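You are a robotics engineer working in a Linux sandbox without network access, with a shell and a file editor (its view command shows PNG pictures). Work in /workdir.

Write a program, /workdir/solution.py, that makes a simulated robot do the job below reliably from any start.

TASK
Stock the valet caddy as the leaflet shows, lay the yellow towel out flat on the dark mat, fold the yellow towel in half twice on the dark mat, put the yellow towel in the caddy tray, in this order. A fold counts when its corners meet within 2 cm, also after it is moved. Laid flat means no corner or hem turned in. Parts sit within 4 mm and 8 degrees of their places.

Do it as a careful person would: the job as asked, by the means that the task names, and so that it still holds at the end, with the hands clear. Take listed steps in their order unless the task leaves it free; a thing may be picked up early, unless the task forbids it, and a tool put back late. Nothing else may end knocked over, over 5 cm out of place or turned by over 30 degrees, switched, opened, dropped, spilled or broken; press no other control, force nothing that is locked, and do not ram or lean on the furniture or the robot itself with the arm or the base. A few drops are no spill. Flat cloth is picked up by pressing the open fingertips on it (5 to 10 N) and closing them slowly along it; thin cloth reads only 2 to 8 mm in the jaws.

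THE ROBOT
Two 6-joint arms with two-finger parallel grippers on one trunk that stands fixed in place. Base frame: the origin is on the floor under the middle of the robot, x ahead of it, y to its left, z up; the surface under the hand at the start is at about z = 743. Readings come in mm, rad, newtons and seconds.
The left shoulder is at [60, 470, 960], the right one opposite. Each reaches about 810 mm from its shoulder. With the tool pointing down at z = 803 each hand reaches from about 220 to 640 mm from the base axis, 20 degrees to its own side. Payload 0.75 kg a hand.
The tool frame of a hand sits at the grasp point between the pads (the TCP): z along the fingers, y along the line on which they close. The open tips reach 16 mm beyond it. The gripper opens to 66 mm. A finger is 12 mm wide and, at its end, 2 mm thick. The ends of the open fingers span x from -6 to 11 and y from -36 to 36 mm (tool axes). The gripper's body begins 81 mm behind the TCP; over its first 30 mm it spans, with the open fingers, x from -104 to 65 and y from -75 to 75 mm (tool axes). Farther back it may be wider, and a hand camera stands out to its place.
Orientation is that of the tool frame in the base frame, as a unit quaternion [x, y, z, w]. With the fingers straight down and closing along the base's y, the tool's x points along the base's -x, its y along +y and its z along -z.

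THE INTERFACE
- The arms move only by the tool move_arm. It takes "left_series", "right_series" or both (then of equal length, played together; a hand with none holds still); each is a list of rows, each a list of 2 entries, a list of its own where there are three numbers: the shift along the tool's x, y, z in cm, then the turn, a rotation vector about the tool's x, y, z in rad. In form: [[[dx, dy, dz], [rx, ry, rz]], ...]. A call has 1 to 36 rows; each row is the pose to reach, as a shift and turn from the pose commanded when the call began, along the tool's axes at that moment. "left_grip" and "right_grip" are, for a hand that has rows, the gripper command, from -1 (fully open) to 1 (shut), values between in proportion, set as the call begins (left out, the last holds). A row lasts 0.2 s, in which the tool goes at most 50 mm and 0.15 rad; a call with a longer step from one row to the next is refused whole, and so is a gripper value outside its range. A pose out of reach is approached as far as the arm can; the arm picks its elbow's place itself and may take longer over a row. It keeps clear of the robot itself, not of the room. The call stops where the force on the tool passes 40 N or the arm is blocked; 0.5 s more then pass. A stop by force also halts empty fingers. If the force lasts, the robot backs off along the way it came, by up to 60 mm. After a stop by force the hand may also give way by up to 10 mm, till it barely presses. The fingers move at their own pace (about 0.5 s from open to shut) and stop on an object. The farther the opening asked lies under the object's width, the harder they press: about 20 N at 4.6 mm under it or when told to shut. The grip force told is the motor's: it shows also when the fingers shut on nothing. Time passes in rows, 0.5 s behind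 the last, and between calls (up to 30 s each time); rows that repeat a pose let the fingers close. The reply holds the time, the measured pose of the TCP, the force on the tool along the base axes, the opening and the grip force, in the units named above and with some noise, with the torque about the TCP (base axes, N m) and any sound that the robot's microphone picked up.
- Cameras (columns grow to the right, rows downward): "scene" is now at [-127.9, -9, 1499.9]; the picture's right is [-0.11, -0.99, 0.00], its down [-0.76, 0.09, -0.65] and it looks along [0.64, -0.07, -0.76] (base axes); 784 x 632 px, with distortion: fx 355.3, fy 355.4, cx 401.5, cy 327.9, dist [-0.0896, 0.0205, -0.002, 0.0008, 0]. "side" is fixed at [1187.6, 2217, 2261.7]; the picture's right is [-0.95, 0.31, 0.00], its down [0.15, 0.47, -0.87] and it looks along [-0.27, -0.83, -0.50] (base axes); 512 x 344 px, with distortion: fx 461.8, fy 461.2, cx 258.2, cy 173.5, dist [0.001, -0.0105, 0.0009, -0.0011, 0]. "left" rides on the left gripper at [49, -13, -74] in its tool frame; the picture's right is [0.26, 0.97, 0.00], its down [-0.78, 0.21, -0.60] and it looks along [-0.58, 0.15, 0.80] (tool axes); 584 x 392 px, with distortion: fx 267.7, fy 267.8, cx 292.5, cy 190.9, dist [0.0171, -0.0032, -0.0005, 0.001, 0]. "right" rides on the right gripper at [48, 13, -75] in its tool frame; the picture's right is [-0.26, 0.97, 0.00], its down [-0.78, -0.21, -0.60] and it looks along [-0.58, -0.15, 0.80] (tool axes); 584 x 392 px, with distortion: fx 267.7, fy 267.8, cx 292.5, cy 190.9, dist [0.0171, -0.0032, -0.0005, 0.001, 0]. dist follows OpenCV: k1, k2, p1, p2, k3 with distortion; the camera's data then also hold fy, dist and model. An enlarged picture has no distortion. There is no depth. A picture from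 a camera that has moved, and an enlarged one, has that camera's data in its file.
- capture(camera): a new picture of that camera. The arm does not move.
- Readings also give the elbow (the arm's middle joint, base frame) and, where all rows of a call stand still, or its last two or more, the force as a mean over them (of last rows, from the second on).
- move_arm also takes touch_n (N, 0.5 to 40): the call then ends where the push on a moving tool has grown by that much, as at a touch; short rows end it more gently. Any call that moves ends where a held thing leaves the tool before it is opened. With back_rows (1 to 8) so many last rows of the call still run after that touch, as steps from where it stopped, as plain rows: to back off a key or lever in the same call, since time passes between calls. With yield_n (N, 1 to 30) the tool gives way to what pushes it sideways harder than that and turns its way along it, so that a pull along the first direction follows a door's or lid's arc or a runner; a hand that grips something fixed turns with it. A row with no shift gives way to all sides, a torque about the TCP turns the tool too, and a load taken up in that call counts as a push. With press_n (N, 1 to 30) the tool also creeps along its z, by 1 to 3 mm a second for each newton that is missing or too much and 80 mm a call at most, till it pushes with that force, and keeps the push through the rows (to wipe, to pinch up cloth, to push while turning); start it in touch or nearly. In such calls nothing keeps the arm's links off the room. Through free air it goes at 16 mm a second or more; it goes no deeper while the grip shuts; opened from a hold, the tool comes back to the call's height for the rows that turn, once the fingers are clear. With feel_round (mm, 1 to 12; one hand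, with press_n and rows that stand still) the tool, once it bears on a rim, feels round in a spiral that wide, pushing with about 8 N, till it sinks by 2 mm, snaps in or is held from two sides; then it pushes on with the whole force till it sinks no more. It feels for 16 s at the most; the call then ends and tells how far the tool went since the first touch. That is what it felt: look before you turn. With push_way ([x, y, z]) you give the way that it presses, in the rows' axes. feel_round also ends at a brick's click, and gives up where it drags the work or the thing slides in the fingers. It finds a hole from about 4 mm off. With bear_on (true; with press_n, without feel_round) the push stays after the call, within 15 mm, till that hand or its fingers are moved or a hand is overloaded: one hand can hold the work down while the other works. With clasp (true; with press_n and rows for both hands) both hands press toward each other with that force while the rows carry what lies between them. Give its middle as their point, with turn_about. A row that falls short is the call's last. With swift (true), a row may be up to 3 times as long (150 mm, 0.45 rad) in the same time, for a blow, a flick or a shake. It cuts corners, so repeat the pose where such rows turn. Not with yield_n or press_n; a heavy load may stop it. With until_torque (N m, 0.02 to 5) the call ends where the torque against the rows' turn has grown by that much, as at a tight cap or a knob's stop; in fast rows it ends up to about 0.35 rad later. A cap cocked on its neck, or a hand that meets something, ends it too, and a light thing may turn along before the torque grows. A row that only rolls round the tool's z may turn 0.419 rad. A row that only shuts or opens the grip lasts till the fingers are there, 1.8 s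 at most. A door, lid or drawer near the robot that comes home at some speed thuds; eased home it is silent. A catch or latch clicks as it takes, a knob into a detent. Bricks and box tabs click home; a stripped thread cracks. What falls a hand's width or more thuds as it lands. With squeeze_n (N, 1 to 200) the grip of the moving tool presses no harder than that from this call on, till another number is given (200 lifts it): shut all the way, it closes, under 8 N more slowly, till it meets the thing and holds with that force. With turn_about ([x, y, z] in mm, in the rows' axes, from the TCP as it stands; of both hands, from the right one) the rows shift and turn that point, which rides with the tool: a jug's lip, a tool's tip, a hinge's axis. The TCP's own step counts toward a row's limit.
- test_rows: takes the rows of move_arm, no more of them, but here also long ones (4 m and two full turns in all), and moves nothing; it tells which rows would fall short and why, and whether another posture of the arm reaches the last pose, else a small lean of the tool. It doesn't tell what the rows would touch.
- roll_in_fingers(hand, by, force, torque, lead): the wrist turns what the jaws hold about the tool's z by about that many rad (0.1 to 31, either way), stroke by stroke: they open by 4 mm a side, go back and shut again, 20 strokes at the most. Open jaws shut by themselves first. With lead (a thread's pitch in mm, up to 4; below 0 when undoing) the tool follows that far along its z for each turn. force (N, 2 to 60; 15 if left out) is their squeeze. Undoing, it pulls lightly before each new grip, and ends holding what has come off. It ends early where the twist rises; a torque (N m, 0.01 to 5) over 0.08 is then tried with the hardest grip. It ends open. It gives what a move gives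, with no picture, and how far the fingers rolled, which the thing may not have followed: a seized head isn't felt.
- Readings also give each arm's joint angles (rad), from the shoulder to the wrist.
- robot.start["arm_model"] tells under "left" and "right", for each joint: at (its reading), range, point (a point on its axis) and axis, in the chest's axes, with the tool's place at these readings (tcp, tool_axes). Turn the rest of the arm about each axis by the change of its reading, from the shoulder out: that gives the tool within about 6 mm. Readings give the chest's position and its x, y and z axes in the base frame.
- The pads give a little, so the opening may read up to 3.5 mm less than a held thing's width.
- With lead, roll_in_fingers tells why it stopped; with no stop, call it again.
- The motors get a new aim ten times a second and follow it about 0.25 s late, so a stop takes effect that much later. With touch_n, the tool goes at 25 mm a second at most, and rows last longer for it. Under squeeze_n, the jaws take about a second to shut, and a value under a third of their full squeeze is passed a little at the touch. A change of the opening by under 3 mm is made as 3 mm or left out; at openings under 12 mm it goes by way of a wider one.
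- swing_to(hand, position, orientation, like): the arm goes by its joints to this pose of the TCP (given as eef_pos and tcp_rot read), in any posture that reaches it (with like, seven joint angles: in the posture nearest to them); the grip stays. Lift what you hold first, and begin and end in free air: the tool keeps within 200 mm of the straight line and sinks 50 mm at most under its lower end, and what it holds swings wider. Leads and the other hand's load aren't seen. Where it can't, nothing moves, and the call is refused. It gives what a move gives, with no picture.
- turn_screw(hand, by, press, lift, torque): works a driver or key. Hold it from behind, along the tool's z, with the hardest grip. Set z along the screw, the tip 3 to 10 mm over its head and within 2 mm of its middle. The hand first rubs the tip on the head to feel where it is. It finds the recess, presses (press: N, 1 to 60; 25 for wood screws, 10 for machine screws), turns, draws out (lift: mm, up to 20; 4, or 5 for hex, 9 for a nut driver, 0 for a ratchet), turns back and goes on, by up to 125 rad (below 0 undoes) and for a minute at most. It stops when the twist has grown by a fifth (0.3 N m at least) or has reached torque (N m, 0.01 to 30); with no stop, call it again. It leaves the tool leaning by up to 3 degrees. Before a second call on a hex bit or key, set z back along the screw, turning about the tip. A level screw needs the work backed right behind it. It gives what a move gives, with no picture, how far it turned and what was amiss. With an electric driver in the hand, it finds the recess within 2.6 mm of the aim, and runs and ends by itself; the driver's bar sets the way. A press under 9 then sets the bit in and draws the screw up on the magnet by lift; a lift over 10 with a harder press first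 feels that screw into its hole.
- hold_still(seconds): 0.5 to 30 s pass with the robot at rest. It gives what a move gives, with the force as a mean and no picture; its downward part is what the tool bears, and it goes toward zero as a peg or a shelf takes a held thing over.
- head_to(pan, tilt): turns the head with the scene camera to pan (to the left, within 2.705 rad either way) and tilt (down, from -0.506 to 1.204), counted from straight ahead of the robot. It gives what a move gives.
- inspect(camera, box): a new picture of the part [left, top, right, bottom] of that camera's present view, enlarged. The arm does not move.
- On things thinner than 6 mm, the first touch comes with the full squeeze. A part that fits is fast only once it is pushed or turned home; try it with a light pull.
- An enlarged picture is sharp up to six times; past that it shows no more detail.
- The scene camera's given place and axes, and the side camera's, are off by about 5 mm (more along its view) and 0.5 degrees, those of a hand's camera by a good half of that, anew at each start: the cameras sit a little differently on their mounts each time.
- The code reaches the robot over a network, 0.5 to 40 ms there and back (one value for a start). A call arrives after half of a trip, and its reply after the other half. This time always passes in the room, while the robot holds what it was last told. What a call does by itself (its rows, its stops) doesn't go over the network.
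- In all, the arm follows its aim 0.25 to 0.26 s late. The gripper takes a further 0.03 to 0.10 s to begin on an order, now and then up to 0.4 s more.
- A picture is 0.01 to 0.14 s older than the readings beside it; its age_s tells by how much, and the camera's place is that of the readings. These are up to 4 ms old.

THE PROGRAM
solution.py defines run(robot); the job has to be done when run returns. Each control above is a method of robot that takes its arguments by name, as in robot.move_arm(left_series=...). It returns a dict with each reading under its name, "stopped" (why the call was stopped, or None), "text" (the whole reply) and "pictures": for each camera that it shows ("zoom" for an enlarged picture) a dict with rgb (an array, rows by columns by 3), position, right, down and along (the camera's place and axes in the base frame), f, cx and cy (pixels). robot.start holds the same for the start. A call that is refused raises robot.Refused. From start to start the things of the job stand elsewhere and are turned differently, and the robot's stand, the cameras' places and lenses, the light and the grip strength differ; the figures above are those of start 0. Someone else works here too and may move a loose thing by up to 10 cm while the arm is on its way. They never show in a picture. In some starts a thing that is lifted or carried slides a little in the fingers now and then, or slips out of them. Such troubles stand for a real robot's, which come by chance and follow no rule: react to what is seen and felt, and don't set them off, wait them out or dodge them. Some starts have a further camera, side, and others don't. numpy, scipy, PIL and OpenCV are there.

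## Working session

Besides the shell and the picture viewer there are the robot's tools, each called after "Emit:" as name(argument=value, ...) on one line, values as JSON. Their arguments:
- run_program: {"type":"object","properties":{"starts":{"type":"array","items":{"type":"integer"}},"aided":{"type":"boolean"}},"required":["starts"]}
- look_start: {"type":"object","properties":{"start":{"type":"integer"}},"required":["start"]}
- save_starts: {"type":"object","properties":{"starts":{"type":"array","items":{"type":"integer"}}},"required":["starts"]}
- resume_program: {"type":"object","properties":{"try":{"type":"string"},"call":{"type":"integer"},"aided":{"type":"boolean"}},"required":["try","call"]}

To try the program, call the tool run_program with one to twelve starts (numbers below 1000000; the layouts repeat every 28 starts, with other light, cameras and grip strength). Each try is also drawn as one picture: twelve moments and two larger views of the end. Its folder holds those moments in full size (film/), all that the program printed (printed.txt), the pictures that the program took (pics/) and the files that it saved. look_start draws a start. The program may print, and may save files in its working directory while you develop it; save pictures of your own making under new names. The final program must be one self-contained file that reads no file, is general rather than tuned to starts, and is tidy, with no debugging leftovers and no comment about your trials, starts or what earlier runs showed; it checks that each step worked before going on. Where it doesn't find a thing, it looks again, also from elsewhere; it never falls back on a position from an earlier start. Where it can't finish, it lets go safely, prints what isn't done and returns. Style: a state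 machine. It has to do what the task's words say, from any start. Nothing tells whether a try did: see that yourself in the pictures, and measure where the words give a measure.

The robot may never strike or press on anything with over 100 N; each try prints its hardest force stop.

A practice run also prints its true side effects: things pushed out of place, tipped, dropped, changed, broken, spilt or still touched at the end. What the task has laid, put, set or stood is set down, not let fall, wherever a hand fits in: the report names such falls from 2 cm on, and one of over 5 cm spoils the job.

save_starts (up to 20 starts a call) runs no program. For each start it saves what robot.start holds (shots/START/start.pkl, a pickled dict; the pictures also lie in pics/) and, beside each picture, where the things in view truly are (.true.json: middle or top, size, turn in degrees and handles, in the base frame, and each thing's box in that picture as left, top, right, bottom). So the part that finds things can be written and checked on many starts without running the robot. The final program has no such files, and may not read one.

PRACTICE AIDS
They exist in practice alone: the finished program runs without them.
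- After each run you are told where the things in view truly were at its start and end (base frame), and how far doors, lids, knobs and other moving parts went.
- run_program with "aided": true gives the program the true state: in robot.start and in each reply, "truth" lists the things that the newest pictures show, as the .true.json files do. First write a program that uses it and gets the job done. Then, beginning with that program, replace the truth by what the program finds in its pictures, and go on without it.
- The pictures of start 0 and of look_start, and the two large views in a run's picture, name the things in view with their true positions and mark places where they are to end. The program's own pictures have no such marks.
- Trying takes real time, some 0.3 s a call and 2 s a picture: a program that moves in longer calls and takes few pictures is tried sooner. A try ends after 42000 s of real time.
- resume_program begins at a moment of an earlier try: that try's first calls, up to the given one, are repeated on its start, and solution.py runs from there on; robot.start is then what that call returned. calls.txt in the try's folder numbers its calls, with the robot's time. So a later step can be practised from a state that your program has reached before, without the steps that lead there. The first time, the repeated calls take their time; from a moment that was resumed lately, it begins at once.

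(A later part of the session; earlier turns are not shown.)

```bash
cd /workdir; cat src/00_head.py; sed -n 1,62p src/10_geometry.py; sed -n 125,183p src/10_geometry.py; cat dev/edit.py
```

```text
"""Stocks the valet caddy, then spreads, folds and stows the yellow towel."""
import copy
import itertools
import math
import re
from collections import Counter
from contextlib import suppress
from dataclasses import dataclass, field, replace
from enum import IntEnum, auto

import cv2
import numpy as np
from scipy import ndimage
from scipy.optimize import least_squares, linear_sum_assignment
from scipy.spatial.transform import Rotation

# Lengths are in mm and angles in rad, in the robot's base frame unless noted.
UP = np.array([0.0, 0.0, 1.0])
MAT_Z = 743.0
BENCH_Z = 740.0
MAT_HALF = np.array([200.0, 210.0])
WORK_AREA = np.array([[-235.0, -480.0], [200.0, 548.0]])    # the bench, from the mat's middle
DECK_X, DECK_Z = 170.0, 835.0       # front edge and top of the robot's own deck
TIP = 16.0                          # the fingertips reach this far beyond the TCP
FULL_OPENING = 66.0
TRAVEL_Z = 1010.0                   # a held bottle clears the standing ones


class Trouble(Exception):
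    """A step did not work out; the state machine decides what to do about it."""


# ---------------------------------------------------------------- geometry

def turned(vector):
    """The rotation matrix of a rotation vector."""
    return cv2.Rodrigues(np.asarray(vector, float))[0]


def turn_of(matrix):
    """The rotation vector of a rotation matrix."""
    return Rotation.from_matrix(matrix).as_rotvec()


def length(vector):
    return np.linalg.norm(vector, axis=-1)


def unit(vector):
    vector = np.asarray(vector, float)
    return vector / (length(vector)[..., None] + 1e-9)


def wrap(angle):
    return (angle + math.pi) % (2 * math.pi) - math.pi


def bearing(vector):
    return math.atan2(vector[1], vector[0])


def heading(angle):
    return np.stack([np.cos(angle), np.sin(angle)], -1)


def across(vector):
    """A plane vector turned a quarter turn to the left."""
    vector = np.asarray(vector, float)
    return np.stack([-vector[..., 1], vector[..., 0]], -1)


def at(xy, z):
    """Plane points raised to the height z."""
    xy = np.asarray(xy, float)[..., :2]
    return np.concatenate([xy, np.broadcast_to(z, xy.shape[:-1])[..., None]], -1)


@dataclass
class Frame:
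    """A position and heading on the bench."""
    origin: np.ndarray
    yaw: float

    def world(self, local):
        local = np.asarray(local, float)
        x = heading(self.yaw)
        return self.origin + local[..., :1] * x + local[..., 1:2] * across(x)

    def local(self, world):
        x = heading(self.yaw)
        offset = np.asarray(world, float)[..., :2] - self.origin
        return np.stack([offset @ x, offset @ across(x)], -1)


        gain = 1 + square * (k1 + square * (k2 + square * k3))
        x, y = np.clip(x, -9, 9), np.clip(y, -9, 9)
        u = x * gain + 2 * p1 * x * y + p2 * (square + 2 * x * x)
        v = y * gain + 2 * p2 * x * y + p1 * (square + 2 * y * y)
        return np.stack([u, v], -1) * self.lens.diagonal()[:2] + self.lens[:2, 2]

    def sight(self, pixels):
        """The directions of pixels in the camera's own axes."""
        pixels = np.asarray(pixels, float)
        flat = cv2.undistortPoints(pixels.reshape(-1, 1, 2), self.lens, self.distortion)
        return at(flat.reshape(pixels.shape), 1.0)

    def on_level(self, pixels, z):
        rays = self.sight(pixels) @ self.axes.T
        return self.origin + rays * ((z - self.origin[2]) / np.minimum(rays[..., 2:], -1e-3))

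    def sample(self, image, points, outside=0.0):
        return pick(image, self.project(points), outside)

    def behind(self, bodies):
        """A copy in which convex bodies, each given by points, hide a part of the picture."""
        hidden = np.zeros(self.free.shape, np.uint8)
        for points in bodies:
            pixels = self.project(points).clip(-5000, 5000).round().astype(np.int32)
            cv2.fillConvexPoly(hidden, cv2.convexHull(pixels), 1)
        view = copy.copy(self)
        view.free = self.free & ~grown(hidden, 0.02 * self.lens[0, 0])
        return view

    def sees(self, points):
        return self.sample(self.free.astype(np.float32), points) > 0.99


def pick(image, pixels, outside=0.0):
    """The values of an image at fractional pixels."""
    image = np.asarray(image, np.float32)
    flat = np.asarray(pixels, np.float32).reshape(-1, 2)
    count = len(flat)
    grid = np.resize(flat, (count // 1024 + 1, 1024, 2)) if count else np.zeros((1, 1, 2), np.float32)
    values = cv2.remap(image, grid, None, cv2.INTER_LINEAR, borderValue=(outside,) * 4)
    return values.reshape(-1, *image.shape[2:])[:count].reshape(pixels.shape[:-1] + image.shape[2:])


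def blurred(image, sigma):
    return cv2.GaussianBlur(np.asarray(image, np.float32), (0, 0), sigma)


def disc(radius):
    return cv2.getStructuringElement(cv2.MORPH_ELLIPSE, (2 * int(radius) + 1,) * 2)


def grown(mask, radius):
    return cv2.dilate(mask.astype(np.uint8), disc(radius)) > 0


def shrunk(mask, radius):
    return cv2.erode(mask.astype(np.uint8), disc(radius)) > 0


def sub(path,*pairs):
    s=open(path).read()
    for a,b in pairs:
        assert s.count(a)==1,(path,a,s.count(a))
        s=s.replace(a,b)
    open(path,'w').write(s)
def between(path,first,last,text):
    s=open(path).read(); a=s.index(first); b=s.index(last,a) if last else len(s)
    open(path,'w').write(s[:a]+text+s[b:])
def cut(path,a,b,new=''):
    s=open(path).read(); i=s.index(a); j=s.index(b,i); open(path,'w').write(s[:i]+new+s[j:])
C='/workdir/src/70_cloth.py'; J='/workdir/src/90_towel_job.py'; T='/workdir/src/60_towel.py'; S='/workdir/src/80_stock.py'; A='/workdir/src/20_arm.py'
```

```bash
cd /workdir; wc -l src/*.py; cat src/70_cloth.py
```

```text
    32 src/00_head.py
   183 src/10_geometry.py
   347 src/20_arm.py
   140 src/30_calibration.py
   293 src/40_kit.py
   240 src/50_handling.py
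   247 src/60_towel.py
   386 src/70_cloth.py
   231 src/80_stock.py
   514 src/90_towel_job.py
    35 src/95_run.py
  2648 total
# ---------------------------------------------------------------- handling the towel

PINCH_OPENING = 44.0
SCOOP_OPENING = 38.0
DRAG_OPENING = 16.0
FLAP = 9.0              # the cloth that a pinch leaves beyond its outer fingertip
HEM_GRASP = 26.0        # so much of a hem is between the fingers that have scooped it up
HEM_INSET = 26.0        # and so far from its corner
END_GRASP = 30.0        # so much of the folded towel
STACK_GRASP = 54.0      # and of the twice folded one
STACK_DROP = 114.0      # which then hangs so far below the fingertips
LAYER = 1.9             # the cloth's thickness
DIPS = {0: -0.12, 1: 0.033, 2: 0.095, 4: 0.06}      # a hand's lean with one fingertip on so many layers
PRESS = 6.0             # newtons
CREEP = 2.0             # a hand lands this much farther from its shoulder than it came down
TRAIL = 9.0             # a pressing hand ends a slide this far short
STILL = np.zeros(2)
AHEAD, LEFTWARD = np.eye(2)


def pinch_place(arm, middle, way, level, yaw, tilt=0.0, stroke=STILL, dip=0.0):
    """The place, with a yaw near the one given, at which the fingertips close along about a way
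    on a point, and from which they can make a stroke. The hand leans along its heading by the
    tilt, or more, and along the way by the dip. None if out of reach."""
    azimuth = arm.azimuth(middle)
    yaws = azimuth + wrap(bearing(way) + np.array([0.5, -0.5]) * math.pi - azimuth)
    leans = sorted(np.arange(tilt or -0.35, 0.76, 0.05), key=abs)
    for square in sorted(yaws, key=lambda other: abs(other - yaw)):
        outward = np.sign(math.cos(square - azimuth))
        for askew, lean in itertools.product((0.0, 0.15, -0.15, 0.3, -0.3, 0.45, -0.45, 0.6, -0.6), leans):
            ahead = heading(square + askew)
            place = Place(np.zeros(3), square + askew, outward * lean * ahead + dip * (way @ across(ahead)) * across(ahead))
            place = standing_on(place, at(middle, level))
            ends = [place, place.shifted(at(stroke, 0.0))]
            if (all(clearance(end, PINCH_OPENING, arm.obstacles) > 7 for end in ends)
                    and arm.reaches(*ends, place.shifted(at(6 * heading(azimuth), 25.0)))):
                return place
    return None


def standing_on(place, point):
    """A place shifted so that the fingertips stand on a point with their lower corners."""
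    return place.with_tip(point + 8 * abs(place.axes[2, 0]) * UP)


def land(rig, arm):
    """Presses the fingertips down until they sink no more."""
    for _ in range(4):
        before = arm.place.tip[2]
        rig.press({arm: STILL}, PRESS, rows=6)
        trace('  pressed', arm.place.tip, arm.force)  # dev
        if arm.force[2] > 5 and (arm.place.tip[2] > before - 0.7 or arm.place.tip[2] < CLOTH_Z + 1):
            return


def hover(rig, places, opening, height=55.0):
    """Brings the hands over their places, unless they are there."""
    if not all(places.values()):
        raise Trouble("the towel is out of reach")
    if all(length(arm.place.tip[:2] - place.tip[:2]) < 25 and abs(arm.place.yaw - place.yaw) < 0.3 for arm, place in places.items()):
        return
    for arm in list(places) * (len(places) - 1):
        rig.rest(arm)
    rig.go({arm: [arm.within_reach(stop) for stop in (arm.place.at_height(max(arm.place.point[2], HOVER_Z)),
                                                      place.at_height(HOVER_Z), place.shifted(height * UP))]
            for arm, place in places.items()}, opening=opening, pause=1)


def press_down(rig, arm, place, opening):
    """Brings the fingertips down on a place until they press there."""
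    hover(rig, {arm: place}, opening)
    place = place.shifted(at(-CREEP * heading(arm.azimuth(place.tip)), 0.0))
    rig.go({arm: place.shifted(32 * UP)}, speed=60, opening=opening, pause=2)
    for height in (20, 10, 3):
        if arm.place.tip[2] > place.tip[2] + height + 3:
            rig.move({arm: arm.place.with_tip(place.tip + height * UP)}, speed=40, pause=2)
        trace('  down', arm.place.tip - place.tip, (arm.place.lean - place.lean) * 1000)  # dev
    land(rig, arm)


def close_on(rig, arm, sweep=STILL):
    """Closes the pressing fingertips along the cloth and eases off."""
    rig.press({arm: sweep}, PRESS, rows=7, opening=0.0, squeeze_n=16)
    trace('  pinched', arm.place.tip, arm.width)  # dev
    rig.go({arm: arm.place.shifted(10 * UP)}, speed=50)
    jaws(rig, arm)  # dev


def has_cloth(arm):
    return 0.9 < arm.width < 20


def pinch(rig, arm, place, slide=STILL):
    """Pinches up the top layer of cloth, which it may first slide off those under it; tells
    whether it was caught."""
    press_down(rig, arm, place, PINCH_OPENING)
    if slide.any():
        rig.press({arm: slide + TRAIL * unit(slide)}, PRESS, rows=10)
    close_on(rig, arm)
    return has_cloth(arm)


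def pinch_together(rig, places, opening):
    """Pinches the cloth up with both hands at once."""
    hover(rig, places, opening)
    for arm, place in places.items():
        press_down(rig, arm, place, opening)
    rig.press(dict.fromkeys(places, STILL), PRESS + 2, rows=4)
    trace('ERR landed', *[a.place.tip - p.tip for a, p in places.items()])  # dev
    rig.press(dict.fromkeys(places, STILL), PRESS + 2, rows=9, opening=0.0, squeeze_n=20)
    trace('ERR shut', *[a.place.tip - p.tip for a, p in places.items()], [a.width for a in places])  # dev
    if not all(map(has_cloth, places)):
        rig.press(dict.fromkeys(places, STILL), PRESS, rows=5, opening=opening)
        lift_off(rig, places)
        raise Trouble("the fingers did not catch the towel")


def scoop_place(arm, held, inward, level, layers, yaw, tilt=0.0, grasp=HEM_GRASP):
    """The place at which one fingertip stands on some layers of cloth and the other beside them."""
    middle = held - (grasp + SCOOP_OPENING - HEM_GRASP) / 2 * inward
    return pinch_place(arm, middle, inward, level + layers * LAYER / 2, yaw, tilt, held - middle, DIPS[layers])


def scoop(rig, arm, place, inward, grasp=HEM_GRASP):
    """Holds the cloth down with one fingertip while the other sweeps its edge up against it;
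    returns the point that was held down."""
    press_down(rig, arm, place, grasp + SCOOP_OPENING - HEM_GRASP)
    way = unit(arm.place.axes[:2, 1] * (arm.place.axes[:2, 1] @ inward))
    held = arm.place.tip[:2] + arm.width / 2 * way
    more = 4.0
    if grasp == STACK_GRASP:    # by steps, lest the fingertip on top should shift the layers
        rig.press({arm: more * way}, PRESS, rows=3)
        for opening in np.arange(arm.width - 10, 14, -10):
            rig.press({arm: (5 + more) * way}, PRESS, rows=3, opening=opening)
            more = np.clip(0.7 * ((held - arm.place.tip[:2]) @ way - arm.width / 2), -3, 3)
    close_on(rig, arm, (arm.width / 2 + more) * way)
    if END_GRASP <= grasp < STACK_GRASP: keep('end', rig.look(arm))  # dev
    trace('  scooped', held, arm.place.tip[:2] - held, arm.width)  # dev
    return held


def lift_off(rig, arms):
    rig.move({arm: arm.within_reach(arm.place.shifted(60 * UP)) for arm in arms}, speed=70)


def drag_place(arm, point, yaw, stroke=STILL, spare=6.0):
    """The most upright place, with a yaw near the one given, at which the fingertips press on a
    point and can make a stroke with some reach to spare; None if there is none."""
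    leans = sorted(plan_grid([-0.6, -0.6], [0.65, 0.65], 0.1).reshape(-1, 2), key=length)
    farther = at(spare * heading(arm.azimuth(point)), 0.0)
    for lean, askew in itertools.product(leans, (0.0, 0.25, -0.25)):
        place = standing_on(Place(point, yaw + askew, lean), point)
        if all(arm.reaches(end, end.shifted(farther)) and clearance(end, DRAG_OPENING, arm.obstacles) > 14
               for end in (place, place.shifted(at(stroke, 0.0)))):
            return place
    return None


class Drag:
    """Fingertips that press on the top layer of cloth and draw it along."""

    def __init__(self, rig, arm, place, opening=DRAG_OPENING):
        press_down(rig, arm, place, opening)
        self.rig, self.arm, self.command = rig, arm, arm.place.tip[:2]

    def __enter__(self):
        return self

    def __exit__(self, *_):
        """Takes the strain off first, so that the hand does not jump as it leaves the cloth."""
        self._steer(self.spot + 0.3 * (self.command - self.spot))
        lift_off(self.rig, [self.arm])

    @property
    def spot(self):
        return self.arm.place.tip[:2]

    def _steer(self, command):
        shift, self.command = command - self.command, command
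        self.rig.press({self.arm: shift}, PRESS, rows=4 + int(length(shift) / 12))

    def to(self, goal, tries=2):
        if clearance(self.arm.place.shifted(at(goal - self.spot, 0.0)), self.arm.width, self.arm.obstacles) < 1:
            raise Trouble(f"the {self.arm.name} hand has no room")
        way = unit(goal - self.spot)
        self._steer(goal + max(0.7 * TRAIL, 0.9 * (self.command - self.spot) @ way) * way)
        for _ in range(tries - 1):
            if length(goal - self.spot) > 2.5:
                self._steer(self.command + goal - self.spot)
        trace('  drag', goal - self.spot, 'lead', self.command - self.spot, self.arm.force)  # dev

    def edges(self, ways):
        """How far the towel reaches from the fingertips along some ways."""
        view = self.rig.look(self.arm)
        keep('pressing', view, tip=self.spot, outwards=ways)  # dev
        points = Outline([view], self.spot, 140).edge_points() - self.spot
        offsets = [(points @ way, np.abs(points @ across(way))) for way in ways]
        edges = [out[(aside < 18) & (out > aside.clip(5))] for out, aside in offsets]
        if min(map(len, edges)) < 5:
            raise Trouble("the towel's edges are not to be seen")
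        return np.array([np.median(edge) for edge in edges])


def over_corner(arm, corner, outwards, level):
    """The place at which to press near a corner with the camera above it."""
    inward, azimuth = -unit(outwards.sum(0)), arm.azimuth(corner)
    roll = np.clip(wrap(bearing(inward) - 0.26 * arm.side - azimuth), -2.6, 2.6)
    return drag_place(arm, at(corner + 60 * inward, level), azimuth + roll, spare=32.0)


def match_edges(rig, arm, corner, outwards, level, ways, senses):
    """Draws the top layer at a corner along some ways till its edges lie on those under it. Only the
    outermost edge shows, so the layer is drawn in till the outline stays, which tells where the others
    end, and out till the outline comes along, which tells where it ends itself. A sense of 1 or -1 says
    that it need only go out or in. Returns the slack that it has gained."""
    for _ in range(4):
        spots, reaches = np.zeros((2, 0, len(ways)))
        with Drag(rig, arm, over_corner(arm, corner, outwards, level)) as drag:
            start = drag.spot
            for least in [33] + 7 * [24]:
                spots, reaches = np.vstack([spots, ways @ (drag.spot - start)]), np.vstack([reaches, drag.edges(ways)])
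                trace('SWEEP', spots[-1], 'reach', reaches[-1], 'edge', (spots + reaches)[-1] - reaches[0], sweep_truth(ways))  # dev
                top_seen = (np.ptp(spots + reaches, axis=0) > 3) | (senses < 0)
                under_seen = (reaches.max(0) - reaches[0] > 3.5) | (senses > 0)
                matched = (spots + reaches).min(0) - reaches.min(0) + np.where(senses < 0, -3.0, 4.0)
                if top_seen.all() and under_seen.all():
                    drag.to(start + matched @ ways, tries=3)
                    trace('SWEEP end', ways @ (drag.spot - start), matched, sweep_truth(ways))  # dev
                    return spots.max(0) - matched
                if spots.min() < -36:
                    raise Trouble("a corner of the towel is turned in")
                if reaches.min() < least:       # the fingertips begin anew further in
                    break
                drag.to(start + np.select([~under_seen, ~top_seen], [spots.min(0) - 7, spots.max(0) + 5], matched) @ ways)
        corner = corner + ((spots + reaches)[-1] - 44).clip(None, 0) @ ways
    raise Trouble("the towel's corners lie too far apart")


def stroke_out(rig, arm, corner, outward, level):
    """Strokes a corner flat: one fingertip holds the cloth down while the other slides out over it."""
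    stroke = (FULL_OPENING / 2 + TRAIL) * outward
    place = pinch_place(arm, corner - FULL_OPENING * outward, outward, level, arm.azimuth(corner), stroke=stroke, dip=0.04)
    press_down(rig, arm, place, 0.0)
    trace('smoothing', place.lean)  # dev
    for opening in np.linspace(0, FULL_OPENING, 6)[1:]:
        rig.press({arm: stroke / 5}, PRESS, rows=3, opening=opening)
        trace('  smooth', arm.place.tip - at(corner, 0.0), arm.width, arm.force)  # dev
    lift_off(rig, [arm])


def pull_place(arm, point, stroke):
    return drag_place(arm, point, arm.azimuth(point), stroke) or drag_place(arm, point, arm.azimuth(point) / 2, stroke)


def pull_apart(rig, drags):
    """Presses both hands' fingertips on the cloth at their places and slides each in turn by its stroke."""
    hover(rig, {arm: place for arm, (place, _) in drags.items()}, 0.0)
    with Drag(rig, rig.left, drags[rig.left][0], 0.0) as left, Drag(rig, rig.right, drags[rig.right][0], 0.0) as right:
        for drag in (left, right):
            stroke = drags[drag.arm][1]
            if stroke.any():
                drag.to(drag.spot + stroke)


def lead(rig, tracks, yaws=None, tilts=None, leans=None, speed=130.0, pause=1):
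    """Takes the fingertips that hold the towel through points, turning the hands evenly to
    their last yaws, tilts and leans, and leaning them further only where their reach asks it."""
    tracks = {arm: np.vstack([arm.place.tip, points]) for arm, points in tracks.items()}
    legs = np.max([length(np.diff(points, axis=0)) for points in tracks.values()], 0) + 1e-3
    marks = np.r_[0, np.cumsum(legs)]
    stops = np.concatenate([np.linspace(a, b, math.ceil((b - a) / (0.2 * speed)) + 1)[1:]
                            for a, b in zip(marks, marks[1:])])
    paths = {arm: [] for arm in tracks}
    for arm, points in tracks.items():
        start, tilt, lean = arm.place, (tilts or {}).get(arm, 0.0), (leans or {}).get(arm, STILL)
        turn, extra = (yaws or {}).get(arm, start.yaw) - start.yaw, start.lean - tilt * heading(start.yaw)
        for share in stops / marks[-1]:
            tip = np.array([np.interp(share * marks[-1], marks, column) for column in points.T])
            yaw = start.yaw + share * turn
            place = Place(tip, yaw, tilt * heading(yaw) + (1 - share) * extra + share * lean).with_tip(tip)
            paths[arm].append(arm.within_reach(place).with_tip(tip))
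        if min(clearance(place, arm.width, arm.obstacles) for place in paths[arm]) < -3:
            raise Trouble(f"the {arm.name} hand has no room")
    rig.go(paths, speed=1.5 * speed, pause=pause)
    if any(arm.width < 0.5 for arm in tracks):
        raise Trouble("the towel slipped out of the fingers")


def unpinch(rig, outwards):
    """Lands the pinches, which hang low over the bench, backward so that their flaps trail
    outward; then opens the pressing fingers, which draws the pinched loops flat again."""
    paths = {}
    for arm, way in outwards.items():
        here = arm.place
        spot = here.tip[:2] - 12 * way
        place = pinch_place(arm, spot, across(heading(here.yaw)), CLOTH_Z + 6, here.yaw, stroke=40 * way)
        paths[arm] = place if place and abs(place.yaw - here.yaw) < 1 else here.with_tip(at(spot, CLOTH_Z + 6))
    rig.go(paths, speed=50, pause=1)
    for arm in outwards:
        land(rig, arm)
    for opening, slide in ((0.0, 18), (16.0, 9), (32.0, 9), (PINCH_OPENING + 6, 9)):
        rig.press({arm: slide * way for arm, way in outwards.items()}, PRESS, rows=4, opening=opening)
        trace('  unpinch', *[arm.place.tip for arm in outwards])  # dev
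    lift_off(rig, outwards)


def let_lie(rig, outwards, opening=SCOOP_OPENING):
    """Opens the hands and draws each up and outward off the towel."""
    rig.stay(list(outwards), 3, opening=opening)
    rig.go({arm: arm.within_reach(arm.place.shifted(at(20 * way, 45.0))) for arm, way in outwards.items()}, speed=60)


def unroll(rig, ends, way):
    """Lets go of a hem that is laid last, and brushes its curl out along the way."""
    stroke = at((HEM_GRASP + 9) * way, 0.0)
    places = {arm: arm.within_reach(arm.place.with_tip(end + stroke)) for arm, end in ends.items()}
    for share in (0.0, 0.0, 0.3, 0.65, 1.0):
        if share == 0.3:
            rig.stay(list(ends), 3, opening=18.0)
        rig.go({arm: places[arm].with_tip(end + share * stroke) for arm, end in ends.items()}, speed=35, pause=1)
    lift_off(rig, ends)


def span(rig):
    return float(length(rig.left.place.tip - rig.right.place.tip))


def between_hands(rig):
    return (rig.left.place.tip[:2] + rig.right.place.tip[:2]) / 2


def abreast(rig, middles, width, way=LEFTWARD):
    """Tracks for both hands, a width apart about the middles, the left one along the way."""
    return {arm: np.asarray(middles) + arm.side * width / 2 * at(way, 0.0) for arm in rig.arms}


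def hoist(rig, inward, goal, turn, tilts=None):
    """Lifts a hem that both hands hold till the towel hangs free, and turns it on the way to
    a point; returns how far apart the hands are."""
    width, way = span(rig) - 1, bearing(rig.left.place.tip - rig.right.place.tip)
    lifted = at(between_hands(rig) + 50 * inward, goal[2])
    lead(rig, abreast(rig, [lifted], width, heading(way)), tilts=tilts, speed=110)
    shares = np.linspace(0, 1, 7)[1:]
    lead(rig, abreast(rig, lifted + shares[:, None] * (goal - lifted), width, heading(way + shares * turn)),
         {arm: arm.place.yaw + turn for arm in rig.arms}, tilts, speed=100, pause=3)
    return width


def tauten(rig, most):
    """Draws the right hand away from the left till the towel between them is just taut."""
    left, right = rig.arms
    way, pulls = unit(right.place.tip - left.place.tip), []
    while span(rig) < most:
        rig.go({right: right.within_reach(right.place.shifted(8 * way))}, speed=40, pause=1)
        pulls.append((left.force - right.force) @ way / 2)
        trace('  stretch', span(rig), pulls[-1])  # dev
        if pulls[-1] > min(pulls) + 3.0:
            break
    return span(rig) - 6


def laying(end, way, drop, slide, last_height):
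    """The track along a way on which cloth that hangs by the drop below the fingertips is drawn
    out flat, while its low edge trails by the slide."""
    curve = [(0.0, 0.0, 1.0), (0.0, 0.35, 1.0), (0.2, 0.7, 0.85), (0.5, 0.85, 0.68), (0.8, 0.9, 0.41),
             (0.94, 0.95, 0.21), (1.0, 1.0, 0.0)]
    track = np.array([at(end - ((1 - a) * drop + (1 - b) * slide) * way, MAT_Z + max(c * drop, last_height))
                      for a, b, c in curve])
    track[0, 2] += 35
    track[:, 0] = track[:, 0].clip(DECK_X + 62, min(640, 745 + end[1]))
    return track


def skimming(end, way, drop):
    """The like for cloth that hangs double: it lands at a shallow slope, so that both hems trail."""
    curve = [(-30, drop + 25), (-30, drop + 8), (65, drop - 28), (0.8 * drop, 0.45 * drop), (drop, 12.0)]
    return np.array([at(end + (run - drop) * way, MAT_Z + height) for run, height in curve])


def over_rim(end, way):
    """The track along a way on which the folded towel is drawn into the tray. It comes in low, so that
    the tray's wall brushes its corners back."""
    curve = [(-56, STACK_DROP - 14), (25, STACK_DROP - 22), (48, 68), (68, 48), (80, 22), (98, 5), (128, -7)]
    return np.array([at(end + (run - curve[-1][0]) * way, RIM_Z + height) for run, height in curve])
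```

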